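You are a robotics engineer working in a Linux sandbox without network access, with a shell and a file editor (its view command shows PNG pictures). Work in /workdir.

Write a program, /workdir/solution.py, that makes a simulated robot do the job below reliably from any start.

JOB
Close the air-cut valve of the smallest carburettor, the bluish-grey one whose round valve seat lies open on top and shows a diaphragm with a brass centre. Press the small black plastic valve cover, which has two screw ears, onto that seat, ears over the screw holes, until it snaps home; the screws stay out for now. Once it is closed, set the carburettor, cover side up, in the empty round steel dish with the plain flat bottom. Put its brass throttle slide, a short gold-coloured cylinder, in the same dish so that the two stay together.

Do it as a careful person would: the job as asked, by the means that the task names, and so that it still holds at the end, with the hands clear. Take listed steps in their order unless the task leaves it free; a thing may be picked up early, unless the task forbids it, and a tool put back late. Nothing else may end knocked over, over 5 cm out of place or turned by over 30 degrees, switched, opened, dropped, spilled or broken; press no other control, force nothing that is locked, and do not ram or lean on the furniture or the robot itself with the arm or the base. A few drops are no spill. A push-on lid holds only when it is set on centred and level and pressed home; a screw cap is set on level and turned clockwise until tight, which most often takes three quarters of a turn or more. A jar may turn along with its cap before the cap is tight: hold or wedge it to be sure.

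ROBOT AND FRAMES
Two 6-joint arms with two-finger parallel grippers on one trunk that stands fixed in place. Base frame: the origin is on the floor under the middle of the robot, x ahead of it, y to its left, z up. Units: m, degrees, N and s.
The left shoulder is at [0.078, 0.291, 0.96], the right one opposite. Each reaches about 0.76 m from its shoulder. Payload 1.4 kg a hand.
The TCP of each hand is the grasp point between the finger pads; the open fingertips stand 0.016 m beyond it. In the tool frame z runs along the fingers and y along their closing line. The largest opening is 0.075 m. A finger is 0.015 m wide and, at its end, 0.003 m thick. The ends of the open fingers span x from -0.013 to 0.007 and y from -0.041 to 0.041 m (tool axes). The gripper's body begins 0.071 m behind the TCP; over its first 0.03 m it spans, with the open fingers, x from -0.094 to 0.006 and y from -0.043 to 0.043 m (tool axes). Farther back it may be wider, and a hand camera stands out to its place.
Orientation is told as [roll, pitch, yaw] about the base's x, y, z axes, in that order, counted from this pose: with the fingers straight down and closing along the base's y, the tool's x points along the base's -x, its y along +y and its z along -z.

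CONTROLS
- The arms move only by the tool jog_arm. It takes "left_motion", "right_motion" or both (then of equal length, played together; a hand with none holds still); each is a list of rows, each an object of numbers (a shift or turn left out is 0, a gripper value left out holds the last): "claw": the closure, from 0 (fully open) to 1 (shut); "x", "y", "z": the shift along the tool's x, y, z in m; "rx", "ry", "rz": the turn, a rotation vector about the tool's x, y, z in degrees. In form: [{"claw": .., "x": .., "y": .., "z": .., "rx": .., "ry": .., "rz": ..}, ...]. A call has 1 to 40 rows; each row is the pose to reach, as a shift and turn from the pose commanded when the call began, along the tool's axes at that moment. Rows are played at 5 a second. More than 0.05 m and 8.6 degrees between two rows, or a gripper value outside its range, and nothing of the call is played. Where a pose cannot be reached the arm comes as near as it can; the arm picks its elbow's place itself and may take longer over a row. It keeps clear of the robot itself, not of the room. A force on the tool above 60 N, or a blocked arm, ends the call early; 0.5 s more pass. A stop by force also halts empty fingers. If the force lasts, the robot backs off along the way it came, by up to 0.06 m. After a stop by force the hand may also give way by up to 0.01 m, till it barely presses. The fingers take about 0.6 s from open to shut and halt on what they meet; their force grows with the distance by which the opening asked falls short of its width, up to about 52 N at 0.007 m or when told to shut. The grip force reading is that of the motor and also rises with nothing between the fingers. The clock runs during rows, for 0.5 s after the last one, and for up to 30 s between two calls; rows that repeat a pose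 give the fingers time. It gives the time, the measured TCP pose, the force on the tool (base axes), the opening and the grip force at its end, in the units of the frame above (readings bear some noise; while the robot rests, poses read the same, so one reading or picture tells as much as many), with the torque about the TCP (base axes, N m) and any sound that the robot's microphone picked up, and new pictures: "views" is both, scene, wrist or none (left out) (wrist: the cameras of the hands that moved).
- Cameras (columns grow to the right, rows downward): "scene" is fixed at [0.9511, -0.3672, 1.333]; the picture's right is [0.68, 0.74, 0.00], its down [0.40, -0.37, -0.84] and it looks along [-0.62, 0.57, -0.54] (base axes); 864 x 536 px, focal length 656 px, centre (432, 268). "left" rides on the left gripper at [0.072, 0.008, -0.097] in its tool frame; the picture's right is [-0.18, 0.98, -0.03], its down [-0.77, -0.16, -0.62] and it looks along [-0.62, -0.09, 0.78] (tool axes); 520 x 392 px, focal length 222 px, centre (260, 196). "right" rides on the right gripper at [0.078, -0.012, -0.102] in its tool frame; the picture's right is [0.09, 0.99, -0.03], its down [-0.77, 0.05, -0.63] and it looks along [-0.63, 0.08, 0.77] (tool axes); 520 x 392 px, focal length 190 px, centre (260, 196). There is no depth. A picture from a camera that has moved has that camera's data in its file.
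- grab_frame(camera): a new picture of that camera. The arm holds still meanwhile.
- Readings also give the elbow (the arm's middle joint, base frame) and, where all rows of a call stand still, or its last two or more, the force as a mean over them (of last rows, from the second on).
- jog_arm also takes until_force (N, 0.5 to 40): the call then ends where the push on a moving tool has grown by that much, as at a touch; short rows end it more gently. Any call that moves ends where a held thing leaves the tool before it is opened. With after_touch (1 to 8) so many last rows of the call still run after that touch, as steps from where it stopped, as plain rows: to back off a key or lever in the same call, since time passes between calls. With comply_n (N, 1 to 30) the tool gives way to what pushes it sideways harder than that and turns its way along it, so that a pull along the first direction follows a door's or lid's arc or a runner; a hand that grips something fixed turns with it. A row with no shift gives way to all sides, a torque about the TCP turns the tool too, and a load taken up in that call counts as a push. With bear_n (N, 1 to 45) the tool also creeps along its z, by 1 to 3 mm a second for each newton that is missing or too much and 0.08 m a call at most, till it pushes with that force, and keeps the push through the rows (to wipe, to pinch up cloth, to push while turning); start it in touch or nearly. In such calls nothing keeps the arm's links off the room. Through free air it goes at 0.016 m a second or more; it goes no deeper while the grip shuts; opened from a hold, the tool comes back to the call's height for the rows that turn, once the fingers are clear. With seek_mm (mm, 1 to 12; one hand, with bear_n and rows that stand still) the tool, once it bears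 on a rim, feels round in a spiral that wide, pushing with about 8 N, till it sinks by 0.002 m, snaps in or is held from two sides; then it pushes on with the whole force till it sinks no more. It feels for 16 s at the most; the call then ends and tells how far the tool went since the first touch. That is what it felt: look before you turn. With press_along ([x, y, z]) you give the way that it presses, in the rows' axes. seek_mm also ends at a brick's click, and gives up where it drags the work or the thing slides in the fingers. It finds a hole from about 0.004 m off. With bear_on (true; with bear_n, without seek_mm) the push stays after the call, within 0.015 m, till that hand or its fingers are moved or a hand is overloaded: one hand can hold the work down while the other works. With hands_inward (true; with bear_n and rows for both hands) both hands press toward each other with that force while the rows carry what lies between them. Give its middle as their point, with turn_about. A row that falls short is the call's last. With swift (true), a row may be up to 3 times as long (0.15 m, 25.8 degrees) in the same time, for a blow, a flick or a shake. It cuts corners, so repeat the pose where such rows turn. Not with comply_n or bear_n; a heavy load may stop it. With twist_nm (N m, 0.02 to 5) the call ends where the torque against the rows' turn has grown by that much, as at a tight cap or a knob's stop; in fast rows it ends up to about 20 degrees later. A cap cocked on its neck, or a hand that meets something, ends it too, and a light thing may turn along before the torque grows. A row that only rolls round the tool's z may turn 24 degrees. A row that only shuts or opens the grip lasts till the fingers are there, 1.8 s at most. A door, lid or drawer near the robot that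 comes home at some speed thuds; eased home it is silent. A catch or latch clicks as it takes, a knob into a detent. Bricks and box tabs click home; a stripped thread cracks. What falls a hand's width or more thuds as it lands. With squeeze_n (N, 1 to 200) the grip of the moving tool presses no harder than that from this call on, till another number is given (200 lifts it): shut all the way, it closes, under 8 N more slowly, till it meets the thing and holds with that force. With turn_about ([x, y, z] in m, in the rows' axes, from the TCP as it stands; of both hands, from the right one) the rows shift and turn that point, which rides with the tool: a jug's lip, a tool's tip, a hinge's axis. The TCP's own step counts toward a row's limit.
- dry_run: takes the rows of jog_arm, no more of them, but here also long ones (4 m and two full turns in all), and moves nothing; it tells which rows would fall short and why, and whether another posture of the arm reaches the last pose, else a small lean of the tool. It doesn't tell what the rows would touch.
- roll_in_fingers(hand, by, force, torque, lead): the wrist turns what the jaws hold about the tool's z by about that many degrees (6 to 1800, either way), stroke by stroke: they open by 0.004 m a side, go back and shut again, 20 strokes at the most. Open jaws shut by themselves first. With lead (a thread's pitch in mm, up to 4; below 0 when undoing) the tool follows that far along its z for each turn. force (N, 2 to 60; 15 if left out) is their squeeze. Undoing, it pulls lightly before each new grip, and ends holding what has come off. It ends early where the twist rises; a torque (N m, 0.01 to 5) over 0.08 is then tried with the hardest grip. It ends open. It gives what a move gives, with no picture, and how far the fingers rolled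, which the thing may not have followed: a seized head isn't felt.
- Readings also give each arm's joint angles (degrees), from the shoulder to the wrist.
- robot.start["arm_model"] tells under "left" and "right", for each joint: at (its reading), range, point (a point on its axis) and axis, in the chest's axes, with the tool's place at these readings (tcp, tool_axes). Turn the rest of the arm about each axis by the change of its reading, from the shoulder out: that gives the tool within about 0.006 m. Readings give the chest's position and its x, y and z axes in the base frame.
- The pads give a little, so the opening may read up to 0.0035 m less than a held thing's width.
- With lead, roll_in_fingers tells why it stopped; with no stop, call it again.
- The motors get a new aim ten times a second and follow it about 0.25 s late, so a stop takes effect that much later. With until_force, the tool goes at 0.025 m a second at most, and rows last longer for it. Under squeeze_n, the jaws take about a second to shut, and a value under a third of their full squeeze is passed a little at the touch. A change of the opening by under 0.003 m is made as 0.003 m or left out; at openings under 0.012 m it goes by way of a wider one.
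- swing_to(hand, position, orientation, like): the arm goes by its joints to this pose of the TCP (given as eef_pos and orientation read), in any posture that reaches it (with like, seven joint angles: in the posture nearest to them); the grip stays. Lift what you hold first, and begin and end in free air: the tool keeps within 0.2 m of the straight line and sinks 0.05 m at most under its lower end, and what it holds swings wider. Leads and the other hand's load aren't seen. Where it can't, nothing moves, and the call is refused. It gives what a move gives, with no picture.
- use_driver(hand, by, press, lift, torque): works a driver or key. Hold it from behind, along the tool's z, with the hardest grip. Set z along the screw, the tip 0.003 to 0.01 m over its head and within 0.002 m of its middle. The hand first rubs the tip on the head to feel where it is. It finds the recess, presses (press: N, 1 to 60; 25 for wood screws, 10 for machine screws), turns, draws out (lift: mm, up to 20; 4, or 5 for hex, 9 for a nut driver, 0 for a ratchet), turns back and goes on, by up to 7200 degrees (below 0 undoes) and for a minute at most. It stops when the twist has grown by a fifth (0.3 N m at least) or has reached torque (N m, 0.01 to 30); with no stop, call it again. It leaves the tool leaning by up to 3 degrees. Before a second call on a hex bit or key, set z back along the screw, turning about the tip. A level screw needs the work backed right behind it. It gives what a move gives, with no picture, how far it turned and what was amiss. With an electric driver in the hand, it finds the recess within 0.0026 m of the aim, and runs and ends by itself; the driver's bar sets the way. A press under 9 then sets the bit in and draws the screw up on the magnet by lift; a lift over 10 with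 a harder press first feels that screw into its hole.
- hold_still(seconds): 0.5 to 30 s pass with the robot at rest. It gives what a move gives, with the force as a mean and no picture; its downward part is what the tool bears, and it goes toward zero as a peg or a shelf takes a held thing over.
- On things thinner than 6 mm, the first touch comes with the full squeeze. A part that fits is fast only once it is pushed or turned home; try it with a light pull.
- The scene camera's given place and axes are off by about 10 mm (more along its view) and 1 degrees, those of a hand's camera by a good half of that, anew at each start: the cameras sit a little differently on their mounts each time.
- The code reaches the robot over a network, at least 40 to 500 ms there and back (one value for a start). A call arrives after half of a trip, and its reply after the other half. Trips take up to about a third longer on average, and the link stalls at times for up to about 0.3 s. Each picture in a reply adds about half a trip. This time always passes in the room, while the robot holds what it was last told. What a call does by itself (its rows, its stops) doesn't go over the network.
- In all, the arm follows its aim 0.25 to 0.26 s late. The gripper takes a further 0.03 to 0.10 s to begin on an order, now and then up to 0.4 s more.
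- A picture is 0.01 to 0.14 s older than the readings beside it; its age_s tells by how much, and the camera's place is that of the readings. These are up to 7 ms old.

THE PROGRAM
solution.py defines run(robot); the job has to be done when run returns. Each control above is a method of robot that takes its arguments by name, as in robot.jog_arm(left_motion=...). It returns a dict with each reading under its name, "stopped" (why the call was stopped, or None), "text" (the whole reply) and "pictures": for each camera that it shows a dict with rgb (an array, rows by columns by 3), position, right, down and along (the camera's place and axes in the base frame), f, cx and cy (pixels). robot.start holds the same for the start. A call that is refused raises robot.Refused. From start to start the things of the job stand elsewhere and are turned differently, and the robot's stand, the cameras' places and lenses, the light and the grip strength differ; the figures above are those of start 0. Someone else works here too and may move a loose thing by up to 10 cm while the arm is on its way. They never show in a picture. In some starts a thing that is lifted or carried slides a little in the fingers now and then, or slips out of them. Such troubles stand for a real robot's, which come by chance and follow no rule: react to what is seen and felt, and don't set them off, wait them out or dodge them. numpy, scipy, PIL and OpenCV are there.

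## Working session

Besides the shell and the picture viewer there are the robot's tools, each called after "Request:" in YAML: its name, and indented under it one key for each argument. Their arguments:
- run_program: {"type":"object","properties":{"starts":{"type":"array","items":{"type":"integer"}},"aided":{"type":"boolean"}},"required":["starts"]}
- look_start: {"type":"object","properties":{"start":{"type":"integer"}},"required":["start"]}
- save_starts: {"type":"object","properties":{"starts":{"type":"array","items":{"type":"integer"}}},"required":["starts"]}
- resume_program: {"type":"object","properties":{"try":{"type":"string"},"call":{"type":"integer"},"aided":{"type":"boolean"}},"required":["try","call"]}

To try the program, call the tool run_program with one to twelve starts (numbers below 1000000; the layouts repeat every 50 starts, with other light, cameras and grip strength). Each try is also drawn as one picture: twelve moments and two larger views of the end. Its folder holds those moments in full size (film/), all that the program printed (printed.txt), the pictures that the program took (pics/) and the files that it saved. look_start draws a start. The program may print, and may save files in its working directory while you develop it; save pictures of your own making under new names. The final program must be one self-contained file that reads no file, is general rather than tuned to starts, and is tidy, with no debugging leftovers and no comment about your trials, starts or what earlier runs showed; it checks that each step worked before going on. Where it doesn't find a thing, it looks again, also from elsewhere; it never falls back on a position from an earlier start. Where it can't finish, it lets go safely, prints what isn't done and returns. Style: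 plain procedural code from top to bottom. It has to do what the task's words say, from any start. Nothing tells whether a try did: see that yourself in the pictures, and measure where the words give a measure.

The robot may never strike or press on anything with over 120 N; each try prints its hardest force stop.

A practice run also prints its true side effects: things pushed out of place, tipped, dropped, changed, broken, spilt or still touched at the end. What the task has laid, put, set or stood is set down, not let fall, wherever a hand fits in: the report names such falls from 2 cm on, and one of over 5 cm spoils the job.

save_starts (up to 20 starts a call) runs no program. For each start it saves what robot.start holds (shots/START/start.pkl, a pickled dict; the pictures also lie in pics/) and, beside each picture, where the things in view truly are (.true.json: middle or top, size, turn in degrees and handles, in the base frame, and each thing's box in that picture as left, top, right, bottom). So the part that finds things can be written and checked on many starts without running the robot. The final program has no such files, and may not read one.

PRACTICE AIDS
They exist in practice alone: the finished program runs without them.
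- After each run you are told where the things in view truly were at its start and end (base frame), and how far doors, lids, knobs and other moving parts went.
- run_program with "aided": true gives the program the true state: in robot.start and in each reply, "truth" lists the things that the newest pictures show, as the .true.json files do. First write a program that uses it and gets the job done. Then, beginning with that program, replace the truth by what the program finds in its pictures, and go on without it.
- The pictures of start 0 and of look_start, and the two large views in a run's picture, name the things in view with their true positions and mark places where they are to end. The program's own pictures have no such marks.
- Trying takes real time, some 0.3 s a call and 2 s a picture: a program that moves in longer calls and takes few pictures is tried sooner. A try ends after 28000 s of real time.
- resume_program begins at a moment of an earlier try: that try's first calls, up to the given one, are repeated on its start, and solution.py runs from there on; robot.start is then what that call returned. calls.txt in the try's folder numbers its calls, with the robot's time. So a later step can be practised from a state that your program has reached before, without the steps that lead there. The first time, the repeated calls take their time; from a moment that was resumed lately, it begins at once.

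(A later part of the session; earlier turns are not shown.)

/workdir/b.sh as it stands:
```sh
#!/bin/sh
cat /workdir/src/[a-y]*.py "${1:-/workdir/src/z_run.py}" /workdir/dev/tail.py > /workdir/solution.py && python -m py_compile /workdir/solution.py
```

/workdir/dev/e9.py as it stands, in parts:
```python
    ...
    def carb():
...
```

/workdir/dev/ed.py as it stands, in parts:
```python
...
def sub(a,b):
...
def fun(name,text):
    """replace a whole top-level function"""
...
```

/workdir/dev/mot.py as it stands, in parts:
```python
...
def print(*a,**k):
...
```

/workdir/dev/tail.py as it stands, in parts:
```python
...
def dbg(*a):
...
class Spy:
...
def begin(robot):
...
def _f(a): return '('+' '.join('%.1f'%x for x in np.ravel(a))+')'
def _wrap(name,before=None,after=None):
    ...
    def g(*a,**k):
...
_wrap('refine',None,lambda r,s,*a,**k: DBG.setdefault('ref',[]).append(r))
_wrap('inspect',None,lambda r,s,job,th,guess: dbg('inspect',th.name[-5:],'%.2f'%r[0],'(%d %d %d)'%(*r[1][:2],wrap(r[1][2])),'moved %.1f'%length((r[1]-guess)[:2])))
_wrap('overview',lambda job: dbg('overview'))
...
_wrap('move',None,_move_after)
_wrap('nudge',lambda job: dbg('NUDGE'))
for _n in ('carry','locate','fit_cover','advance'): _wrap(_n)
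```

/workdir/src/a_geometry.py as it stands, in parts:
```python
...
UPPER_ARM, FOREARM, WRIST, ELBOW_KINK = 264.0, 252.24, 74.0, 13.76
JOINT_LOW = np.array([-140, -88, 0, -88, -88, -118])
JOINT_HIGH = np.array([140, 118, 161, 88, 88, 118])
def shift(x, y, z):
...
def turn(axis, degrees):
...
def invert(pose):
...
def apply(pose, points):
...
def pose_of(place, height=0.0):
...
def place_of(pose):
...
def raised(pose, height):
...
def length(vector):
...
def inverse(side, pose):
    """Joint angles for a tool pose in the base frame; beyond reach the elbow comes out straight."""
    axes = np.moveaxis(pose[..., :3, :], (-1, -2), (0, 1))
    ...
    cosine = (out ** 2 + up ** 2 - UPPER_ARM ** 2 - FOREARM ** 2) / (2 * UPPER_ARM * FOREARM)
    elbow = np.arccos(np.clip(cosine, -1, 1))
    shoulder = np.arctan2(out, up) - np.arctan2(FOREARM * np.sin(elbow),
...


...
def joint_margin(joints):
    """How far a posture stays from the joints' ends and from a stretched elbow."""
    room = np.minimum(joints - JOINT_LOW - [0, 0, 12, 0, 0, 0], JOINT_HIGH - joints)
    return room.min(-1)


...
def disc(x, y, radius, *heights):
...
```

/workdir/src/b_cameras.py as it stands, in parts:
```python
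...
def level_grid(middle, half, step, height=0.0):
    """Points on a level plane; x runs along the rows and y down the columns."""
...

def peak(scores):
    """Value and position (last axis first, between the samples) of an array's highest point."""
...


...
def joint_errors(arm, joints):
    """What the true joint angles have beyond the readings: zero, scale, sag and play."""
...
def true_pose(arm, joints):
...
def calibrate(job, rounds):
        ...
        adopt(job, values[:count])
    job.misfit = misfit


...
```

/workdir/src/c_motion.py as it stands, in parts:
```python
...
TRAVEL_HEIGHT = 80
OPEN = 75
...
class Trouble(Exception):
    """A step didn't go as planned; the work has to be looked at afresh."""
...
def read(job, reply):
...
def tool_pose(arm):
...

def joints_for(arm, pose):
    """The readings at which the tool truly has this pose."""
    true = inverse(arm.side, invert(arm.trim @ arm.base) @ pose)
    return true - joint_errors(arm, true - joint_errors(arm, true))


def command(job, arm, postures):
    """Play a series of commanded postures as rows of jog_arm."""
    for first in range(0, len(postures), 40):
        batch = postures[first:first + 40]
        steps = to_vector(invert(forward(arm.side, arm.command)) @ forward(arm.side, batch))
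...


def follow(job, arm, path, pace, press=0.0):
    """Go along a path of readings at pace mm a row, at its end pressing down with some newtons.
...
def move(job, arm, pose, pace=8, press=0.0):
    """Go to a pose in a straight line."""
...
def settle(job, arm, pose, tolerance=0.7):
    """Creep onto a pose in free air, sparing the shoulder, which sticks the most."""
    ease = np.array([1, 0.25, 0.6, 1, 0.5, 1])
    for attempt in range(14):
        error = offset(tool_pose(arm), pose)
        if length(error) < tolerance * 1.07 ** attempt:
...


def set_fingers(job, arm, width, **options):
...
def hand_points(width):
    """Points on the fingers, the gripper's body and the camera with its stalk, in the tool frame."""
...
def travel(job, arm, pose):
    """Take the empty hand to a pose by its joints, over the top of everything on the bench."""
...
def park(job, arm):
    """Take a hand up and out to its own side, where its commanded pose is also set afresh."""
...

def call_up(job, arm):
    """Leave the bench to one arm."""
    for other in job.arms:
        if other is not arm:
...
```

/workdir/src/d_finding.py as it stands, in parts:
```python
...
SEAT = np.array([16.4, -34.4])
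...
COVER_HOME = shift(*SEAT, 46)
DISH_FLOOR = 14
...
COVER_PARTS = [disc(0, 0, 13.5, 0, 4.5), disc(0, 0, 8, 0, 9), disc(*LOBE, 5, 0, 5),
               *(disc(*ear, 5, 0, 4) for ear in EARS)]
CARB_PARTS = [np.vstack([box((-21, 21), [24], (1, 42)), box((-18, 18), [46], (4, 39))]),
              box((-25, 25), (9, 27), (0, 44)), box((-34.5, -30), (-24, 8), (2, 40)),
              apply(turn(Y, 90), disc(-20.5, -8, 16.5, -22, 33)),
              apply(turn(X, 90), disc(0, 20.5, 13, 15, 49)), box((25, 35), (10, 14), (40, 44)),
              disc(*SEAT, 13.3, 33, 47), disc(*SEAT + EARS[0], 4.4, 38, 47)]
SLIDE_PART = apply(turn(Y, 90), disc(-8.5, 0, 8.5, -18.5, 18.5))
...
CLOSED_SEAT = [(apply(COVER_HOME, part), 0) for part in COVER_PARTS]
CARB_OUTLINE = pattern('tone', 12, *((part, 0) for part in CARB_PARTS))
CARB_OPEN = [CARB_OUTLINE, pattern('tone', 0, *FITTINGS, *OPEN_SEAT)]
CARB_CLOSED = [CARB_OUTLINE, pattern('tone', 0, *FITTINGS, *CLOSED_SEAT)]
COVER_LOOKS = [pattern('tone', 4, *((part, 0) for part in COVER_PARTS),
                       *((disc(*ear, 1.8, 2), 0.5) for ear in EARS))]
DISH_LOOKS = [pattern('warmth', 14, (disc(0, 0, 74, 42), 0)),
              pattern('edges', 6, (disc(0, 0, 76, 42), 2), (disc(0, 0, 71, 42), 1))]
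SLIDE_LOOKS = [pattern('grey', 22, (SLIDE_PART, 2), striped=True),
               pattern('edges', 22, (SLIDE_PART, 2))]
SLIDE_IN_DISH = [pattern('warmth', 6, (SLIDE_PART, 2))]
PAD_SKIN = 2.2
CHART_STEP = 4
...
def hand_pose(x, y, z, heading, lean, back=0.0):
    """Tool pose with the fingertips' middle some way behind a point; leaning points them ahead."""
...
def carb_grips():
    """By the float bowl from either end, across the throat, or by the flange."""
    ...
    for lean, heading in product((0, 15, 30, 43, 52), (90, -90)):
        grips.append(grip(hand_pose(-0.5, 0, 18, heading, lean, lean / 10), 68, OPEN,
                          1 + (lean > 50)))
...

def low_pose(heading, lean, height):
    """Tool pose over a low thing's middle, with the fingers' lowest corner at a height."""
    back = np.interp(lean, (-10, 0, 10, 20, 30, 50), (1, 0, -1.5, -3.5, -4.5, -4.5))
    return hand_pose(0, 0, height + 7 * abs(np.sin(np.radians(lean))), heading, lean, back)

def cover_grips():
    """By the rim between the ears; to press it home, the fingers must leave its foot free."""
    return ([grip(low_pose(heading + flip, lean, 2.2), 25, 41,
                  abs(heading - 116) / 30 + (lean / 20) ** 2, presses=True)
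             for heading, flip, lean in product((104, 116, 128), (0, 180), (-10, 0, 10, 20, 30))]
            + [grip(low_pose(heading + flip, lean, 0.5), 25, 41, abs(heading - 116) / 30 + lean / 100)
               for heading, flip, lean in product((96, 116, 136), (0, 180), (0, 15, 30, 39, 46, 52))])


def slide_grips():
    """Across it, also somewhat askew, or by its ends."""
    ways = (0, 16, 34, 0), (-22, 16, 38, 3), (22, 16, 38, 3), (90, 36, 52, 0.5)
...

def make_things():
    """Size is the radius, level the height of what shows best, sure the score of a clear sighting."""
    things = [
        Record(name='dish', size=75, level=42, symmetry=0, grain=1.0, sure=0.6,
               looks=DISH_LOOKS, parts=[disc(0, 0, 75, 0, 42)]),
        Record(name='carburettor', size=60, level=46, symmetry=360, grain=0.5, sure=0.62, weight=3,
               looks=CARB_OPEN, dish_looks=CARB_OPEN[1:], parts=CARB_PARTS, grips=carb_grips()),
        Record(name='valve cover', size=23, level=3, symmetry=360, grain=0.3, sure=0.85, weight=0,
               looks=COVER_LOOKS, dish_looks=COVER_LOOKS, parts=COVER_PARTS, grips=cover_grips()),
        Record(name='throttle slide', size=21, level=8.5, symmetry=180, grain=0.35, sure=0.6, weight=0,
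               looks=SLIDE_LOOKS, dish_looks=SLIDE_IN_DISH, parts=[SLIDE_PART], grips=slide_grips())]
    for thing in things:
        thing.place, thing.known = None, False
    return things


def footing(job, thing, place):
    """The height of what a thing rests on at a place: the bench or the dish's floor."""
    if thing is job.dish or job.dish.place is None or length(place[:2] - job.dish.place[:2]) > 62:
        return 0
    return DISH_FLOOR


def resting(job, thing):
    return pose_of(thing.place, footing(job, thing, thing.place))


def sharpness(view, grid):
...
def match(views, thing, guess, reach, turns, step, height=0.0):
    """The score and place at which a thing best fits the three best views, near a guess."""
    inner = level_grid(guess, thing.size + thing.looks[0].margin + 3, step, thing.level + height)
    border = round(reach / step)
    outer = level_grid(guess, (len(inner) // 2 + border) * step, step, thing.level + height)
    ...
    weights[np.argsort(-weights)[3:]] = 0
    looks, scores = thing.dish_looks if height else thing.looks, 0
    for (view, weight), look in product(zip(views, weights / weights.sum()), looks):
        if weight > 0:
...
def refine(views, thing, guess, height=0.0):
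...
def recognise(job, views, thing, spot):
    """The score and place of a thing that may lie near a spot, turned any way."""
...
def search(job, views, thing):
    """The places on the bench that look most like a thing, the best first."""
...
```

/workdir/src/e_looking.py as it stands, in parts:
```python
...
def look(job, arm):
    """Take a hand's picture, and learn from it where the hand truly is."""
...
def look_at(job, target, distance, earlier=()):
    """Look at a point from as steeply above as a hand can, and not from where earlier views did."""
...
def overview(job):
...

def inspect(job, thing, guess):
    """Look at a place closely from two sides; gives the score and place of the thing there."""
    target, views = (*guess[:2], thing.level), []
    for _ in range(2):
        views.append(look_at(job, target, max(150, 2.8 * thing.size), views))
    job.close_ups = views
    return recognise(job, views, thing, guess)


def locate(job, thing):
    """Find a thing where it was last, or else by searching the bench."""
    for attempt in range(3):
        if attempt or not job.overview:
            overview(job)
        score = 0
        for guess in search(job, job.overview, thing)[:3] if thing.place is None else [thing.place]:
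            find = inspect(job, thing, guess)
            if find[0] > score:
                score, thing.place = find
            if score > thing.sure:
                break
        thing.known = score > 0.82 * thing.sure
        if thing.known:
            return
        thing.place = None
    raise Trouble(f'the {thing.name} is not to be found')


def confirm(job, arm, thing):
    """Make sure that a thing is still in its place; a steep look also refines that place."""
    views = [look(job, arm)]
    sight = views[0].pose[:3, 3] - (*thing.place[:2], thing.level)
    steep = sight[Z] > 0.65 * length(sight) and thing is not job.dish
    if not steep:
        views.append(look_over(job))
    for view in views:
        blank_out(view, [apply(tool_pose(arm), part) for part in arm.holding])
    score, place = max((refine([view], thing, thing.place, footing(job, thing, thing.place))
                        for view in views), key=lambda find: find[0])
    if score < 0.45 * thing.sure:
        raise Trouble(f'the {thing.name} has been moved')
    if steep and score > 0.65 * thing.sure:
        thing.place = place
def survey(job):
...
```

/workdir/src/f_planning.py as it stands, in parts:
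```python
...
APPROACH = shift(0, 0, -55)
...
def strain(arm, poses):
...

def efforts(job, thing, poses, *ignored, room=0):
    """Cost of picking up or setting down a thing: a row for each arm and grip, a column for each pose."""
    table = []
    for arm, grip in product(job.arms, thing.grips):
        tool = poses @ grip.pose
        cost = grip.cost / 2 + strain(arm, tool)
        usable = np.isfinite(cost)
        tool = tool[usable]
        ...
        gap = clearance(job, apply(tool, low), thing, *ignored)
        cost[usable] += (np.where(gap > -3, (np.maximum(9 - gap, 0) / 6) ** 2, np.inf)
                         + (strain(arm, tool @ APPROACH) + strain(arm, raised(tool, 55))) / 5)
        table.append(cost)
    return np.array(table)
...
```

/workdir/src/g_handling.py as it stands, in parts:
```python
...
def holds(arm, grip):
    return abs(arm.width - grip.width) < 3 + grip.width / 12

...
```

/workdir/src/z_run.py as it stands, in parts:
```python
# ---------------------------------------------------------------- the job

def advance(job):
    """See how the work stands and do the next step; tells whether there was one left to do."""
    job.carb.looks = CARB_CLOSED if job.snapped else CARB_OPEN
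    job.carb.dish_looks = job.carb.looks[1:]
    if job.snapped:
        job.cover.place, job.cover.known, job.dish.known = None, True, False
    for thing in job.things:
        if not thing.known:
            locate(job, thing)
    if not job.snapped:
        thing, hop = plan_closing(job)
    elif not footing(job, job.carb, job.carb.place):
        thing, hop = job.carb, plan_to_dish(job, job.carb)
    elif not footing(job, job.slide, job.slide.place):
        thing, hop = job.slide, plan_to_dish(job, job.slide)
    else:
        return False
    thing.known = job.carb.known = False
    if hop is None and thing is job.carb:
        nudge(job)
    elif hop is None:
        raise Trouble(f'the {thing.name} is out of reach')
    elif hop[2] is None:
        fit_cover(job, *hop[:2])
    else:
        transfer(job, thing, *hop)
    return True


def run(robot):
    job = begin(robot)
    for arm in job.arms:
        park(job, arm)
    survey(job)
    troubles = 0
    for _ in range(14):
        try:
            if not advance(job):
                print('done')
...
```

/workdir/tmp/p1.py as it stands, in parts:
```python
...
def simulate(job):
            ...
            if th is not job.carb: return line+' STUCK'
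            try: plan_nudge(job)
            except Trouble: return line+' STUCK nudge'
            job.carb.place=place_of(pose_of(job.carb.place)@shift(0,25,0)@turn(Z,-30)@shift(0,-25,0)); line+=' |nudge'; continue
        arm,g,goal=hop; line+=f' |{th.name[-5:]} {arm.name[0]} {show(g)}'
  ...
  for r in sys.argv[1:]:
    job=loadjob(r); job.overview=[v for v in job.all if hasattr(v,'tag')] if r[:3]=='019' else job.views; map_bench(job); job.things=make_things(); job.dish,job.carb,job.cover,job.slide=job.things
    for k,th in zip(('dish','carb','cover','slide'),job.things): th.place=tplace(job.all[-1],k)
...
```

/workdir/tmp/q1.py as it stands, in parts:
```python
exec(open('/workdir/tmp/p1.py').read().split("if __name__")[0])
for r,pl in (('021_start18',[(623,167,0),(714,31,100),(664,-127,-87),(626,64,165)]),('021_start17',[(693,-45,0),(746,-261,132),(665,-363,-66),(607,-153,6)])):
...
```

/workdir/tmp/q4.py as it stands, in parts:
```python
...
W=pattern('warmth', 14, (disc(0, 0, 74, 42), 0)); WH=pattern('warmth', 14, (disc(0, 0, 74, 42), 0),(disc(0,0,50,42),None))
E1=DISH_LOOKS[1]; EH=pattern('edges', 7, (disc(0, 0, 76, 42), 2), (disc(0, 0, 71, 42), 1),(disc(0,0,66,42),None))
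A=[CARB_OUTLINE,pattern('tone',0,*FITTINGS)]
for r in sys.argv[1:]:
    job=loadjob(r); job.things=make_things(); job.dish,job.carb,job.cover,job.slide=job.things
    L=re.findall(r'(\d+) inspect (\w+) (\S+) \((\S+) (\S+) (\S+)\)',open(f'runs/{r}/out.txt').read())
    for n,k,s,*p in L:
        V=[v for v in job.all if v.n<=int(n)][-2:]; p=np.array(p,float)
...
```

```bash
cd /workdir && python - <<'E'
import sys; sys.path.insert(0,'dev')
from ed import *
# ---- reach clipping
sub('''"""Joint angles for a tool pose in the base frame; beyond reach the elbow comes out straight."""''','''"""Joint angles for a tool pose in the base frame; beyond reach the arm stretches toward it."""''')
sub("elbow = np.arccos(np.clip(cosine, -1, 1))","elbow = np.arccos(np.clip(cosine, -1, 0.985))")
fun('joints_for','''
def joints_for(arm, pose):
    """The readings at which the tool truly has this pose, as far as the joints' ranges allow."""
    true = inverse(arm.side, invert(arm.trim @ arm.base) @ pose)
    readings = true - joint_errors(arm, true - joint_errors(arm, true))
    return np.clip(readings, JOINT_LOW + 1, JOINT_HIGH - 1)
''')
sub("batch = postures[first:first + 40]","batch = np.clip(postures[first:first + 40], JOINT_LOW, JOINT_HIGH)")
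sub("JOINT_LOW = np.array([-140, -88, 0, -88, -88, -118])","JOINT_LOW = np.array([-140, -88, 4, -88, -88, -118])")
sub("[0, 0, 12, 0, 0, 0]","[0, 0, 8, 0, 0, 0]")
sub('''    ease = np.array([1, 0.25, 0.6, 1, 0.5, 1])
''','''    ease = np.array([1, 0.25, 0.6, 1, 0.5, 1])
    pose = arm.trim @ true_pose(arm, joints_for(arm, pose))
''')
# ---- patterns
fun('pattern','''
def pattern(channel, margin, *patches, striped=False, within=('bench', 'dish')):
    """What a thing looks like in a channel: (corners, shade) patches, on shade 1 within a margin.

    A patch with no shade is left out of account.
    """
    return Record(channel=channel, margin=margin, patches=patches, striped=striped, within=within)
''')
sub("CARB_OUTLINE = pattern('tone', 12, *((part, 0) for part in CARB_PARTS))","CARB_OUTLINE = pattern('tone', 12, *((part, 0) for part in CARB_PARTS), within=['bench'])")
sub('''              pattern('edges', 6, (disc(0, 0, 76, 42), 2), (disc(0, 0, 71, 42), 1))]
SLIDE_LOOKS = [pattern('grey', 22, (SLIDE_PART, 2), striped=True),
               pattern('edges', 22, (SLIDE_PART, 2))]
SLIDE_IN_DISH = [pattern('warmth', 6, (SLIDE_PART, 2))]
''','''              pattern('edges', 7, (disc(0, 0, 76, 42), 2), (disc(0, 0, 71, 42), 1),
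                      (disc(0, 0, 66, 42), None))]
SLIDE_LOOKS = [pattern('grey', 22, (SLIDE_PART, 2), striped=True, within=['bench']),
               pattern('edges', 22, (SLIDE_PART, 2), within=['bench']),
               pattern('warmth', 6, (SLIDE_PART, 2), within=['dish'])]
''')
fun('make_things','''
def make_things():
    """Size is the radius, level the height of what shows best, sure the score of a clear sighting."""
    things = [
        Record(name='dish', size=75, level=42, symmetry=0, grain=1.0, sure=0.53,
               guises=[DISH_LOOKS], parts=[disc(0, 0, 75, 0, 42)]),
        Record(name='carburettor', size=60, level=46, symmetry=360, grain=0.5, sure=0.62, weight=3,
               guises=[CARB_OPEN, CARB_CLOSED], parts=CARB_PARTS, grips=carb_grips()),
        Record(name='valve cover', size=23, level=3, symmetry=360, grain=0.3, sure=0.85, weight=0,
               guises=[COVER_LOOKS], parts=COVER_PARTS, grips=cover_grips()),
        Record(name='throttle slide', size=21, level=8.5, symmetry=180, grain=0.35, sure=0.6,
               weight=0, guises=[SLIDE_LOOKS], parts=[SLIDE_PART], grips=slide_grips())]
    for thing in things:
        thing.looks, thing.place, thing.known, thing.doubted = thing.guises[0], None, False, np.inf
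    return things
''')
sub('''    inner = level_grid(guess, thing.size + thing.looks[0].margin + 3, step, thing.level + height)
''','''    looks = [look for look in thing.looks if ('dish' if height else 'bench') in look.within]
    inner = level_grid(guess, thing.size + looks[0].margin + 3, step, thing.level + height)
''')
sub("    looks, scores = thing.dish_looks if height else thing.looks, 0\n","    scores = 0\n")
fun('footing','''
def footing(job, thing, place):
    """The height of what a thing rests on at a place: the bench, the dish's floor or the seat."""
    if thing is job.cover and job.carb.place is not None:
        seat = (resting(job, job.carb) @ COVER_HOME)[:3, 3]
        if length(place[:2] - seat[:2]) < 14:
            return seat[Z]
    if thing is job.dish or job.dish.place is None or length(place[:2] - job.dish.place[:2]) > 62:
        return 0
    return DISH_FLOOR
''')
# ---- grips
fun('grip','''
def grip(pose, width, opening, cost=0.0, slack=6, presses=False):
    """A way to hold a thing: the tool's pose in its frame and the width that the fingers meet."""
    return Record(pose=pose, width=width, opening=opening, cost=cost, slack=slack, presses=presses)
''')
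sub("heading, lean, lean / 10), 68, OPEN,","heading, lean, lean / 10), 66, OPEN,")
sub('''def low_pose(''','''def carb_handles():
    """Holds that reach farther, but serve only to drag it: the seat's wall, the bowl's end."""
    return ([grip(hand_pose(*SEAT, 44, heading, lean, -5), 33, 56, abs(lean - 45) / 30, slack=14)
             for heading, lean in product(range(85, 196, 10), (45, 52, 58, 63))]
            + [grip(hand_pose(0, 34, 25, heading, 58), 43, 70, abs(heading + 90) / 20, slack=14)
               for heading in (-104, -90, -76)]
            + [grip(hand_pose(-29, -8, 25, heading, 58), 34, 52, abs(heading) / 20)
               for heading in (-8, 0, 8)])


def low_pose(''')
fun('cover_grips','''
def cover_grips():
    """By the rim between the ears; to press it home, the fingers must leave its foot free."""
    grips = []
    for skew, heading, lean in product((-12, 0, 12), (116, 296), (0, 10, 20, 30)):
        grips.append(grip(low_pose(heading + skew, lean, 2), 24.5, 41,
                          abs(skew) / 30 + (lean / 20) ** 2, slack=2, presses=True))
    for skew, heading, lean in product((-20, 0, 20), (116, 296), (0, 15, 30, 39, 46, 52)):
        grips.append(grip(low_pose(heading + skew, lean, 0.5), 25, 41, abs(skew) / 30 + lean / 100))
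    return grips
''')
sub("back = np.interp(lean, (-10, 0, 10, 20, 30, 50), (1, 0, -1.5, -3.5, -4.5, -4.5))","back = np.interp(lean, (0, 10, 20, 30), (0, -1.5, -3.5, -4.5))")
sub("< 3 + grip.width / 12","< grip.slack")
# ---- looking
fun('inspect','''
def inspect(job, thing, guess):
    """Look at a place closely from two sides, for a thing in each of its guises."""
    target, views = (*guess[:2], thing.level + footing(job, thing, guess)), []
    for _ in range(2):
        views.append(look_at(job, target, max(150, 2.8 * thing.size), views))
    finds = []
    for looks in thing.guises:
        thing.looks = looks
        finds.append((*recognise(job, views, thing, guess), looks, views))
    return best(finds)
''')
fun('locate','''
def locate(job, thing):
    """Find a thing where it was last, or else by searching the bench."""
    for attempt in range(3):
        if attempt or not job.overview:
            overview(job)
        finds, looks = [], thing.looks
        for guess in search(job, job.overview, thing)[:3] if thing.place is None else [thing.place]:
            finds.append(inspect(job, thing, guess))
            if finds[-1][0] > thing.sure:
                break
        score, thing.place, thing.looks, thing.views = best(finds)
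        thing.known = score > 0.82 * thing.sure
        if thing.known:
            return
        thing.place, thing.looks = None, looks
    raise Trouble(f'the {thing.name} is not to be found')


def take_stock(job):
    """Find whatever isn't known for sure, and see whether the cover lies on the seat."""
    for thing in job.things:
        if thing is job.cover and job.carb.looks is CARB_CLOSED:
            seat = resting(job, job.carb) @ COVER_HOME
            _, place = refine(job.carb.views, thing, place_of(seat), seat[Z, 3] + 1)
            thing.place = None if job.snapped else place
        elif not thing.known:
            locate(job, thing)
    job.snapped &= job.carb.looks is CARB_CLOSED
''')
sub('''    score, place = max((refine([view], thing, thing.place, footing(job, thing, thing.place))
                        for view in views), key=lambda find: find[0])
    if score < 0.45 * thing.sure:
        raise Trouble(f'the {thing.name} has been moved')
''','''    height = footing(job, thing, thing.place)
    score, place = best(refine([view], thing, thing.place, height) for view in views)
    gone = score < 0.5 * thing.sure or length((place - thing.place)[:2]) > 6
    if gone and length((thing.doubted - thing.place)[:2]) > 4:
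        thing.doubted = thing.place
        raise Trouble(f'the {thing.name} seems to have been moved')
''')
sub('''def peak(scores):''','''def best(finds):
    """Of some tuples, the one that begins with the highest score."""
    return max(finds, key=lambda find: find[0])


def peak(scores):''')
sub("    job.misfit = misfit\n","")
# ---- planning
sub('''def efforts(job, thing, poses, *ignored, room=0):''','''def efforts(job, thing, poses, *ignored, room=0, grips=None):''')
sub('''    for arm, grip in product(job.arms, thing.grips):
        tool = poses @ grip.pose
        cost = grip.cost / 2 + strain(arm, tool)
''','''    for arm, grip in product(job.arms, grips or thing.grips):
        tool = poses @ grip.pose
        cost = grip.cost / 2 + strain(arm, tool) * (5 if grip.presses else 1)
''')
sub('''        cost[usable] += (np.where(gap > -3, (np.maximum(9 - gap, 0) / 6) ** 2, np.inf)
                         + (strain(arm, tool @ APPROACH) + strain(arm, raised(tool, 55))) / 5)
''','''        cost[usable] += np.where(gap > -3, (np.maximum(9 - gap, 0) / 6) ** 2, np.inf)
        cost[usable] += strain(arm, tool @ APPROACH) / 5
        cost[usable] += np.minimum(strain(arm, raised(tool, 55)) / 5, 2)
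''')
fun('plan_nudge','''
def plan_drag(job):
    """Arm, hold and goal for dragging a carburettor that is too far off to be lifted."""
    start, handles = resting(job, job.carb), carb_handles()
    moves = np.vstack([np.zeros(3), job.random.uniform(-1, 1, (400, 3)) * (45, 45, 30)])
    swept = start @ pose_of(np.linspace(0, moves, 4)[1:])
    gap = clearance(job, apply(swept, np.vstack(CARB_PARTS)), job.carb).min(0)
    goals = swept[-1, gap >= min(gap[0], 8)]
    table = efforts(job, job.carb, goals, grips=handles)
    lifting = np.minimum(efforts(job, job.carb, goals).min(0), 8)
    total = table[:, :1] + table + lifting + length(abs(goals[:, :2, 3]) - (60, 300)) / 30
    if np.isinf(total.min()):
        raise Trouble('the carburettor is out of reach')
    row, column = np.unravel_index(total.argmin(), total.shape)
    return *list(product(job.arms, handles))[row], goals[column]
''')
fun('nudge','''
def drag(job, arm, handle, goal):
    held = pick(job, job.carb, arm, handle)
    arm.load = 0
    move(job, arm, goal @ held, 2)
    job.carb.place = place_of(tool_pose(arm) @ invert(held))
    follow(job, arm, arm.joints, 2)
    let_go(job, arm, handle.opening)
''')
open('src/z_run.py','w').write('''# ---------------------------------------------------------------- the job

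def advance(job):
    """See how the work stands and do the next step; tells whether there was one left to do."""
    job.dish.known &= not job.snapped
    take_stock(job)
    if not job.snapped:
        thing, hop = plan_closing(job)
    elif not footing(job, job.carb, job.carb.place):
        thing, hop = job.carb, plan_to_dish(job, job.carb)
    elif not footing(job, job.slide, job.slide.place):
        thing, hop = job.slide, plan_to_dish(job, job.slide)
    else:
        return False
    thing.known = job.carb.known = False
    if hop is None and thing is job.carb:
        drag(job, *plan_drag(job))
    elif hop is None:
        raise Trouble(f'the {thing.name} is out of reach')
    elif hop[2] is None:
        fit_cover(job, *hop[:2])
    else:
        transfer(job, thing, *hop)
    return True


def stand_back(job):
    """Take both hands away from the work, empty and open."""
    for arm in job.arms:
        if not arm.parked:
            if tool_pose(arm)[Z, 3] < TRAVEL_HEIGHT or arm.holding:
                let_go(job, arm, 1.3 * arm.width)
            park(job, arm)
            set_fingers(job, arm, OPEN)


def run(robot):
    job = begin(robot)
    stand_back(job)
    survey(job)
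    troubles = 0
    for _ in range(20):
        try:
            if not advance(job):
                print('done')
                break
        except Trouble as trouble:
            print(trouble)
            troubles += 1
            for thing in job.things:
                thing.known = False
            stand_back(job)
            if troubles > 3:
                break
    stand_back(job)
''')
sub('''    call_up(job, arm)
    set_fingers(job, arm, OPEN)
    travel(job, arm, raised(resting''','''    grip.cost += 0.6  # should this try fail, the next one leans toward another grip
    call_up(job, arm)
    set_fingers(job, arm, OPEN)
    travel(job, arm, raised(resting''')
t=open('dev/tail.py').read()
t=t.replace("_wrap('nudge',lambda job: dbg('NUDGE'))","_wrap('drag',lambda job,arm,h,goal: dbg('DRAG to',_f(place_of(goal))))")
t=t.replace("dbg('inspect',th.name[-5:],","dbg('inspect',th.name[-5:]+'*'*(r[2] is CARB_CLOSED),")
open('dev/tail.py','w').write(t)
t=open('tmp/p1.py').read()
t=t.replace("try: plan_nudge(job)","try: arm,g,goal=plan_drag(job)").replace("job.carb.place=place_of(pose_of(job.carb.place)@shift(0,25,0)@turn(Z,-30)@shift(0,-25,0)); line+=' |nudge'","job.carb.place=place_of(goal); line+=' |drag '+show(g)")
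open('tmp/p1.py','w').write(t)
E
cat > tmp/q8.py <<'E'
exec(open('/workdir/tmp/p1.py').read().split("if __name__")[0])
job=Record(arms=[Record(side=-1,base=shift(0,0,-783),zero=0)],things=make_things()); job.dish,job.carb,job.cover,job.slide=job.things
H=carb_handles(); R=np.arange(-180,180,6)
for d in range(640,761,10):
    P=pose_of([(60+d,-300,r+90) for r in R]); job.carb.place=np.zeros(3)
    a=efforts(job,job.carb,P).min(0); b=efforts(job,job.carb,P,grips=H).min(0)
    print(d,''.join('L' if x<2.5 else 'l' if np.isfinite(x) else 'd' if np.isfinite(y) else '.' for x,y in zip(a,b)))
print(min(apply(g.pose,hand_points(g.opening))[:,2].min() for g in H))
E
python tmp/q8.py
```

```text
640 LLLLLLLLLLLLLLLLLLLLLLLLLLLLLLLLLLLLLLLlddddddddddddlLLLLLLL
650 LLLLLLLLLLLLLLLLLLLLLLLLLLLLLLLLLLLLLLLddddddddddddddLLLLLLL
660 LLLLLLLlLLLLLLLLLLLLLLLLLLLLLLLLLLLLLLlddddddddddddddlLLLLLL
670 LLLLLLldLLLLLLLLLLLLLLdLLLLLLLLLLLLLLLddddddddddddddddlLLLLL
680 LLLLLlddlLLLLLLLLLLLLldlLLLLLLLLLLLLLldddddddddddddddddlLLLL
690 LLLLlddddLLLLLLLLLLLLdddLLLLLLLLLLLLLdddddddddddddddddddlLLL
700 LLllddddddLLLLLLLLLLldddlLLLLLLLLLLLlddddddddddddddddddddllL
710 ldddddd.ddlLLLLLLLLldddddlLLLLLLLLLlddd.dddddddddddddddddddd
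720 dddddd...ddlLLLLLLldd..dddLLLLLLLLLddd..dddddddddddddddddddd
730 dddddd....dddllllddd....dddlLLLLLlddd....ddddddddddddddddddd
740 ddddd......dddddddd......dddllLllddd.......ddddddddddddddddd
750 dddd........dddddd........ddddddddd..........ddddddddddddddd
760 ddd.............................................dddddddddddd
9.600126024244808
```

```bash
cd /workdir && ./b.sh && python tmp/p1.py 019_start{0,17,18}
```

```text
0  |drag w33 h175 l45 |ettor r w49 h-90 l58 500,-240 |cover r w25 h116 l39 492,-124 |cover r w24 h-64 l10 PRESS |ettor l w49 h-90 l58 DISH14 |slide l w16 h180 l34 508,24 |slide l w36 h90 l34 DISH16 34s
17  |drag w33 h-165 l58 |ettor r w49 h-90 l52 532,-264 |cover r w25 h96 l52 520,-412 |cover r w24 h-64 l0 PRESS |ettor r w49 h-90 l58 DISH14 |slide r w16 h0 l52 DISH23 22s
18  |ettor r w49 h-90 l58 548,-52 |ettor l w49 h-90 l35 504,320 |cover r w25 h116 l46 480,92 |cover l w24 h-64 l0 PRESS |ettor l w49 h-90 l35 DISH14 |slide l w16 h180 l34 520,52 |slide l w36 h90 l34 DISH16 30s
```

Request:
run_program:
  starts: [0,7,17,18,25,29,36,3]
  aided: true

```text
start 0: the program ran to its end; ended at 1002 s after 353 calls; force stops 0; side effects: none; picture: runs/022_start0/film.png
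truly, at the start (base frame, m): small carburettor middle [0.659, 0.021, 0.806], turned 163.0 degrees; steel parts dish middle [0.616, 0.284, 0.803], turned 144.0 degrees; brass throttle slide middle [0.542, 0.017, 0.791], turned 140.0 degrees; valve diaphragm middle [0.654, 0.056, 0.827]
truly, at the end (base frame, m): small carburettor middle [0.621, 0.287, 0.82], turned 60.0 degrees; steel parts dish middle [0.616, 0.284, 0.803], turned 144.0 degrees; brass throttle slide middle [0.586, 0.254, 0.805], turned -42.0 degrees
done

start 7: the program ran to its end; ended at 795 s after 267 calls; force stops 0; side effects: none; picture: runs/022_start7/film.png
truly, at the start (base frame, m): small carburettor middle [0.615, 0.028, 0.807], turned -170.0 degrees; steel parts dish middle [0.733, 0.239, 0.805], turned -118.0 degrees; brass throttle slide middle [0.496, 0.185, 0.792], turned -11.0 degrees; valve diaphragm middle [0.594, 0.057, 0.828]
truly, at the end (base frame, m): small carburettor middle [0.745, 0.236, 0.821], turned -20.0 degrees; steel parts dish middle [0.733, 0.239, 0.805], turned -118.0 degrees; brass throttle slide middle [0.695, 0.241, 0.806], turned 83.0 degrees
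done

start 17: the program ran to its end; ended at 998 s after 339 calls; force stops 0; side effects: none; picture: runs/022_start17/film.png
truly, at the start (base frame, m): small carburettor middle [0.735, -0.255, 0.807], turned 159.0 degrees; steel parts dish middle [0.7, -0.048, 0.805], turned 70.0 degrees; brass throttle slide middle [0.613, -0.155, 0.792], turned 6.0 degrees; black valve cover middle [0.671, -0.363, 0.788], turned -68.0 degrees
truly, at the end (base frame, m): small carburettor middle [0.703, -0.032, 0.821], turned 103.0 degrees; steel parts dish middle [0.7, -0.049, 0.805], turned 72.0 degrees; brass throttle slide middle [0.708, -0.088, 0.806], turned 10.0 degrees
truly, parts that move: parts scale tare button slides from 0 (shut) to 2 (open) mm: -0 at the start, -0 to -0 on the way, -0 at the end
the fingers missed the valve cover
done

start 18: the program ran to its end; ended at 1588 s after 513 calls; force stops 0; side effects: dish was pushed out of place; picture: runs/022_start18/film.png
truly, at the start (base frame, m): small carburettor middle [0.704, 0.027, 0.808], turned 100.0 degrees; steel parts dish middle [0.614, 0.162, 0.805], turned -179.0 degrees; brass throttle slide middle [0.615, 0.06, 0.793], turned 165.0 degrees
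truly, at the end (base frame, m): small carburettor middle [0.543, 0.272, 0.822], turned 82.0 degrees; steel parts dish middle [0.535, 0.262, 0.805], turned -172.0 degrees; brass throttle slide middle [0.519, 0.224, 0.807], turned -28.0 degrees; black valve cover middle [0.576, 0.284, 0.849], turned 81.0 degrees
something is in the way of the carburettor
something is in the way of the throttle slide
done

start 25: the program ran to its end; ended at 974 s after 305 calls; force stops 0; side effects: none; picture: runs/022_start25/film.png
truly, at the start (base frame, m): small carburettor middle [0.671, -0.078, 0.811], turned 160.0 degrees; steel parts dish middle [0.656, 0.169, 0.808], turned 170.0 degrees; brass throttle slide middle [0.515, -0.027, 0.796], turned 173.0 degrees
truly, at the end (base frame, m): small carburettor middle [0.656, 0.183, 0.825], turned 79.0 degrees; steel parts dish middle [0.656, 0.169, 0.808], turned 169.0 degrees; brass throttle slide middle [0.648, 0.128, 0.81], turned 170.0 degrees
the carburettor seems to have been moved
done

start 29: the program ran to its end; ended at 337 s after 111 calls; force stops 0; side effects: work carb is still touched; picture: runs/022_start29/film.png
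truly, at the start (base frame, m): small carburettor middle [0.754, 0.092, 0.805], turned 82.0 degrees; steel parts dish middle [0.602, 0.243, 0.803], turned -70.0 degrees; brass throttle slide middle [0.542, 0.039, 0.79], turned 114.0 degrees
truly, at the end (base frame, m): small carburettor middle [0.755, 0.092, 0.805], turned 82.0 degrees; steel parts dish middle [0.602, 0.243, 0.803], turned -70.0 degrees; brass throttle slide middle [0.542, 0.039, 0.79], turned 114.0 degrees; valve diaphragm middle [0.788, 0.104, 0.826]; paper offcut middle [0.944, -0.042, 0.799], its own corners [[0.906, 0.005, 0.793], [0.935, -0.092, 0.782], [0.961, -0.079, 0.797], [0.975, 0.001, 0.823]], 100% lying open; black valve cover middle [0.682, -0.178, 0.786], turned -109.0 degrees; white wrapping paper middle [1.002, 0.095, 0.801], its own corners [[0.932, 0.161, 0.782], [0.914, 0.034, 0.788], [1.051, 0.014, 0.819], [1.076, 0.173, 0.786]], 100% lying open; clutch pulley middle [1.002, 0.01, 0.802], turned -89.0 degrees; small cleaning brush middle [0.881, 0.451, 0.79], turned -62.0 degrees; small float bowl middle [0.979, 0.4, 0.794], turned -31.0 degrees
CRASH r,n)(**k); DBG['n']+=1; s.note(n,k,o); return o
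           ~~~~~~~~~~~~^^
Refused: row 1 steps farther than a row can; nothing moved

start 36: the program ran to its end; ended at 1543 s after 459 calls; force stops 0; side effects: none; picture: runs/022_start36/film.png
truly, at the start (base frame, m): small carburettor middle [0.674, -0.055, 0.81], turned -173.0 degrees; steel parts dish middle [0.687, 0.129, 0.808], turned 101.0 degrees; brass throttle slide middle [0.542, 0.157, 0.795], turned -126.0 degrees; valve diaphragm middle [0.654, -0.025, 0.832]; black valve cover middle [0.686, -0.151, 0.791], turned -82.0 degrees
truly, at the end (base frame, m): small carburettor middle [0.693, 0.143, 0.824], turned 60.0 degrees; steel parts dish middle [0.687, 0.129, 0.808], turned 101.0 degrees; brass throttle slide middle [0.668, 0.092, 0.81], turned 150.0 degrees
stopped in row 18 (right hand): the held thing left the tool; the commanded pose is now the measured one
the carburettor seems to have been moved
something is in the way of the carburettor
done

start 3: the program ran to its end; ended at 1177 s after 412 calls; force stops 0; side effects: none; picture: runs/022_start3/film.png
truly, at the start (base frame, m): small carburettor middle [0.622, -0.039, 0.808], turned -62.0 degrees; steel parts dish middle [0.753, 0.18, 0.806], turned -120.0 degrees; brass throttle slide middle [0.548, 0.18, 0.793], turned -171.0 degrees; valve diaphragm middle [0.601, -0.068, 0.829]
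truly, at the end (base frame, m): small carburettor middle [0.784, 0.177, 0.822], turned 17.0 degrees; steel parts dish middle [0.755, 0.173, 0.806], turned -111.0 degrees; brass throttle slide middle [0.752, 0.137, 0.807], turned 133.0 degrees
the carburettor seems to have been moved
the carburettor seems to have been moved
the fingers missed the carburettor
the carburettor seems to have been moved
```

```bash
cd /workdir; for s in 18 29 3; do echo == $s; grep -v "inspect dish\|inspect cover\|  press\|^ *File\|^  " runs/022_start$s/out.txt | cut -c1-170; done
```

```text
== 18
56 overview
94 inspect ettor 0.73 (714 30 100) moved 0.3
104 inspect slide 0.73 (626 64 166) moved 1.2
104 PICK ettor right w49 h-90 l58
110  confirm ettor 0.33 (9.0 -7.8 -5.4) 0.75 (0.2 0.3 -0.2) jump (0.1 -0.3 0.2) n51
115  held (0.1 -0.2 0.0 0.0 -0.2 -0.1) w49.8 bend20
117  set_down (500.0 272.0 157.6) z0 from z47 load3.0 w49.8
135 !! TROUBLE set_down something is in the way of the carburettor
142  set_down (714.5 30.9 100.8) z0 from z48 load3.3 w49.8
155 !! TROUBLE set_down something is in the way of the carburettor
155  let_go w49.8 (2.6 -7.4 9.4 -2.2 -0.7 0.1)
165 overview
199 inspect ettor 0.67 (721 30 98) moved 7.5
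211 inspect slide 0.72 (626 63 169) moved 0.4
211 DRAG to (693.2 68.5 100.1)
211 PICK ettor left w43 h-104 l58
215  confirm ettor 0.37 (8.3 -4.1 7.8) 0.71 (-0.3 0.0 -0.9) jump (0.3 -0.2 0.6) n228
220  held (0.2 0.9 0.0 0.1 -0.1 -0.1) w46.8 bend39
222  let_go w46.8 
229 inspect ettor 0.69 (694 60 98) moved 0.3
229 PICK ettor left w49 h-90 l52
233  confirm ettor 0.38 (3.8 -2.4 5.4) 0.71 (-0.1 0.2 -1.1) jump (0.3 -0.1 0.4) n306
241  held (-0.0 -0.1 0.5 0.1 0.1 0.1) w49.8 bend32
245  set_down (488.0 428.0 139.8) z0 from z50 load3.4 w49.8
249  let_go w49.8 (-0.8 -0.4 0.6 -0.1 0.2 -0.2)
256 inspect ettor 0.73 (489 428 139) moved 1.2
256 PICK cover right w25 h116 l46
262  confirm cover 0.87 (-0.5 -0.3 0.5) 0.89 (-0.1 0.4 -0.2) jump (0.2 0.8 0.4) n55
271  held (0.2 -0.5 0.2 0.1 0.1 0.0) w24.3 bend51
276  set_down (484.0 84.0 -27.0) z0 from z16 load0.0 w24.3
279  let_go w24.3 (-0.5 0.3 -0.2 -0.1 -0.4 0.3)
288 inspect ettor 0.72 (489 428 139) moved 0.2
292 PICK cover left w24 h-64 l10
295  confirm cover 0.89 (0.1 0.1 -0.5) jump (-1.3 -0.1 -0.5) n283
305  held (-0.3 0.5 0.4 0.1 0.3 -0.2) w24.0 bend49
310  in hand 0.71 (0.3 -1.0 0.0 0.0 0.0 2.5) w23.7
312  confirm ettor 0.72 (-0.1 -0.0 -0.2) jump (-0.5 -0.4 0.5) n384
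328    >> jog_arm None ['heard: snap']
330  let_go w23.7 
342 inspect ettor* 0.75 (489 427 139) moved 0.9
342 PICK ettor left w49 h-90 l35
346  confirm ettor 0.65 (0.2 0.3 0.3) 0.00 (-9.0 -9.0 -20.0) jump (-0.4 0.3 0.0) n229
354  held (-0.0 -0.6 -0.2 -0.1 -0.0 -0.0) w49.8 bend100
361  confirm dish 0.50 (-0.3 0.2 -7.9) 0.37 (0.2 0.4 -8.5) jump (0.1 0.2 -0.4) n314
361  set_down (549.6 273.3 80.0) z14 from z48 load3.3 w49.8
376  let_go w49.8 (-0.1 2.2 -0.6 0.3 -0.1 -0.2)
387 inspect ettor* 0.74 (549 273 79) moved 0.5
387 PICK slide left w16 h180 l43
391  confirm slide 0.58 (-4.8 -3.0 10.5) 0.49 (-0.5 5.4 -20.0) jump (-0.1 -0.5 1.2) n343
396  held (0.3 0.1 -1.0 0.1 -0.2 -0.2) w15.6 bend51
402  set_down (504.0 132.0 165.9) z0 from z16 load0.0 w15.6
407  let_go w15.6 (-1.2 -0.0 0.5 0.1 0.4 0.1)
418 inspect ettor* 0.72 (548 273 80) moved 0.3
422 inspect slide 0.70 (501 133 166) moved 3.3
422 PICK slide left w36 h-90 l0
425  confirm slide 0.67 (-0.0 -0.6 0.0) jump (-0.7 0.4 -0.0) n236
430  held (-0.1 -0.5 0.7 0.3 0.2 0.1) w36.3 bend54
437  confirm dish 0.53 (-0.5 -0.9 -20.0) 0.00 (-10.0 7.5 -5.5) jump (0.3 -0.6 -0.1) n367
437  set_down (528.8 233.7 -24.9) z16 from z70 load0.0 w36.3
453 !! TROUBLE set_down something is in the way of the throttle slide
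457  set_down (501.2 133.1 166.6) z0 from z71 load0.0 w36.3
460  let_go w36.3 (1.2 2.0 0.4 0.6 -0.2 -0.1)
474 inspect ettor* 0.76 (552 275 82) moved 4.2
478 inspect slide 0.73 (499 132 166) moved 1.5
478 PICK slide left w36 h90 l24
481  confirm slide 0.54 (0.8 2.6 15.5) jump (-0.5 -0.6 0.1) n315
486  held (0.1 -0.7 -0.4 0.0 -0.2 -0.1) w38.1 bend61
492  confirm dish 0.58 (-0.4 0.4 -4.0) 0.32 (-0.9 -1.7 -9.9) jump (0.2 0.4 0.2) n347
492  set_down (527.6 225.5 -22.2) z16 from z69 load0.0 w37.5
495  let_go w36.6 (-0.1 -0.5 -0.8 -0.0 -0.1 0.3)
506 inspect ettor* 0.62 (546 309 21) moved 33.8
510 inspect slide 0.81 (528 228 -27) moved 2.7
513 cpu 192.70092801200002 sim 1587.4
== 29
56 overview
89 inspect ettor 0.76 (753 87 82) moved 0.1
99 inspect slide 0.72 (540 35 113) moved 0.5
99 PICK ettor left w49 h-90 l58
105  confirm ettor 0.29 (-9.0 -1.6 -1.1) 0.73 (0.0 0.1 -0.2) jump (0.3 -0.7 0.6) n273
110  held (-0.1 -0.3 0.4 0.0 0.2 0.1) w49.8 bend33
110 Traceback (most recent call last):
Refused: row 1 steps farther than a row can; nothing moved

110 cpu 58.703536076 sim 336.6
== 3
56 overview
90 inspect ettor 0.74 (623 -36 -62) moved 0.3
102 inspect slide 0.73 (548 181 7) moved 0.6
102 PICK ettor right w66 h90 l43
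108  confirm ettor 0.67 (-0.2 -0.5 -0.2) 0.64 (0.0 0.1 0.1) jump (0.8 0.3 -0.1) n349
117  held (0.0 0.6 0.2 0.2 0.0 -0.1) w63.6 bend53
121  set_down (484.0 -160.0 -6.3) z0 from z17 load3.4 w63.6
125  let_go w63.6 (-0.4 1.5 -0.0 0.0 0.1 -0.0)
132 inspect ettor 0.67 (486 -159 -6) moved 2.2
132 PICK cover right w25 h136 l39
136  confirm cover 0.87 (0.7 0.2 -0.2) 0.91 (0.6 0.4 -0.1) jump (0.3 -0.3 1.0) n274
143  held (0.1 -0.2 0.4 -0.1 0.3 -0.2) w24.1 bend40
146  set_down (508.0 -276.0 -169.5) z0 from z17 load0.0 w24.1
149  let_go w24.1 (1.3 2.1 -0.1 0.2 -0.2 -0.6)
156 inspect ettor 0.67 (486 -159 -5) moved 0.2
160 PICK cover right w24 h116 l0
163  confirm cover 0.88 (0.3 -0.5 -0.3) jump (-0.3 0.0 0.0) n0
171  held (0.3 -0.6 0.0 -0.0 -0.1 0.1) w24.3 bend53
177  in hand 0.66 (-0.3 -0.6 -0.0 0.0 -0.0 0.6) w24.2
179  confirm ettor 0.63 (0.0 -0.6 0.2) jump (-0.1 -0.4 0.0) n275
195    >> jog_arm None ['heard: snap']
197  let_go w24.2 
210 inspect ettor* 0.70 (484 -160 -4) moved 2.2
210 PICK ettor left w49 h-90 l58
214  confirm ettor 0.57 (-0.9 -9.0 2.6) 0.55 (0.9 0.6 0.6) jump (0.0 -0.0 -0.0) n0
214 !! TROUBLE pick the carburettor seems to have been moved
225 inspect ettor* 0.71 (484 -159 -4) moved 0.7
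229 inspect slide 0.69 (548 181 7) moved 0.1
229 PICK ettor left w34 h0 l52
233  confirm ettor 0.55 (2.8 0.9 -0.0) 0.58 (-0.0 0.3 0.4) jump (-0.5 -0.6 -0.3) n46
242  held (0.1 0.0 0.1 0.1 -0.0 -0.0) w33.7 bend48
249  confirm dish 0.50 (-0.4 -0.3 -4.0) 0.55 (0.3 -0.5 0.7) jump (-0.4 0.9 -1.4) n71
249  set_down (766.4 179.1 -20.0) z14 from z52 load3.5 w33.7
256  let_go w33.7 (1.4 -0.6 -1.1 -0.2 -0.8 -0.2)
267 inspect ettor* 0.72 (768 176 -22) moved 2.7
267 PICK slide left w16 h0 l52
271  confirm slide 0.52 (4.4 -0.6 5.4) 0.56 (-0.5 1.0 -1.2) jump (0.3 -0.8 0.9) n420
279  held (-0.4 0.1 -1.1 0.3 0.1 -0.1) w16.1 bend102
286  confirm dish 0.48 (0.7 -0.6 -7.2) 0.60 (0.4 -0.3 0.7) jump (-0.0 0.5 -0.3) n122
286  set_down (712.5 165.2 -37.0) z16 from z68 load0.0 w16.0
293  let_go w15.9 (1.7 3.9 4.4 0.3 -0.5 0.8)
304 inspect ettor* 0.75 (805 150 -174) moved 45.6
308 inspect slide 0.80 (716 167 -34) moved 4.9
308 DRAG to (767.9 133.7 -162.9)
308 PICK ettor left w33 h165 l63
312  confirm ettor 0.16 (9.0 -8.1 -20.0) 0.25 (6.7 -9.0 -20.0) jump (0.1 -0.0 0.9) n16
312 !! TROUBLE pick the carburettor seems to have been moved
323 inspect ettor* 0.86 (801 120 -154) moved 30.5
327 inspect slide 0.75 (717 167 -31) moved 1.2
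327 DRAG to (774.1 88.1 -157.7)
327 PICK ettor left w33 h135 l63
331  confirm ettor 0.16 (-9.0 -5.9 14.2) 0.36 (-0.5 3.8 2.1) jump (0.4 0.8 -0.0) n117
350  let_go w15.8 
353 !! TROUBLE pick the fingers missed the carburettor
364 inspect ettor* 0.49 (808 123 140) moved 7.5
364 overview
401 inspect ettor* 0.77 (814 212 -111) moved 45.1
405 inspect slide 0.54 (746 145 -45) moved 35.9
405 DRAG to (791.9 243.4 -119.8)
405 PICK ettor left w33 h115 l63
409  confirm ettor 0.44 (-9.0 2.6 -6.3) 0.40 (4.0 9.0 -13.7) jump (0.4 -0.0 0.1) n45
409 !! TROUBLE pick the carburettor seems to have been moved
412 cpu 182.68088837 sim 1176.8
```

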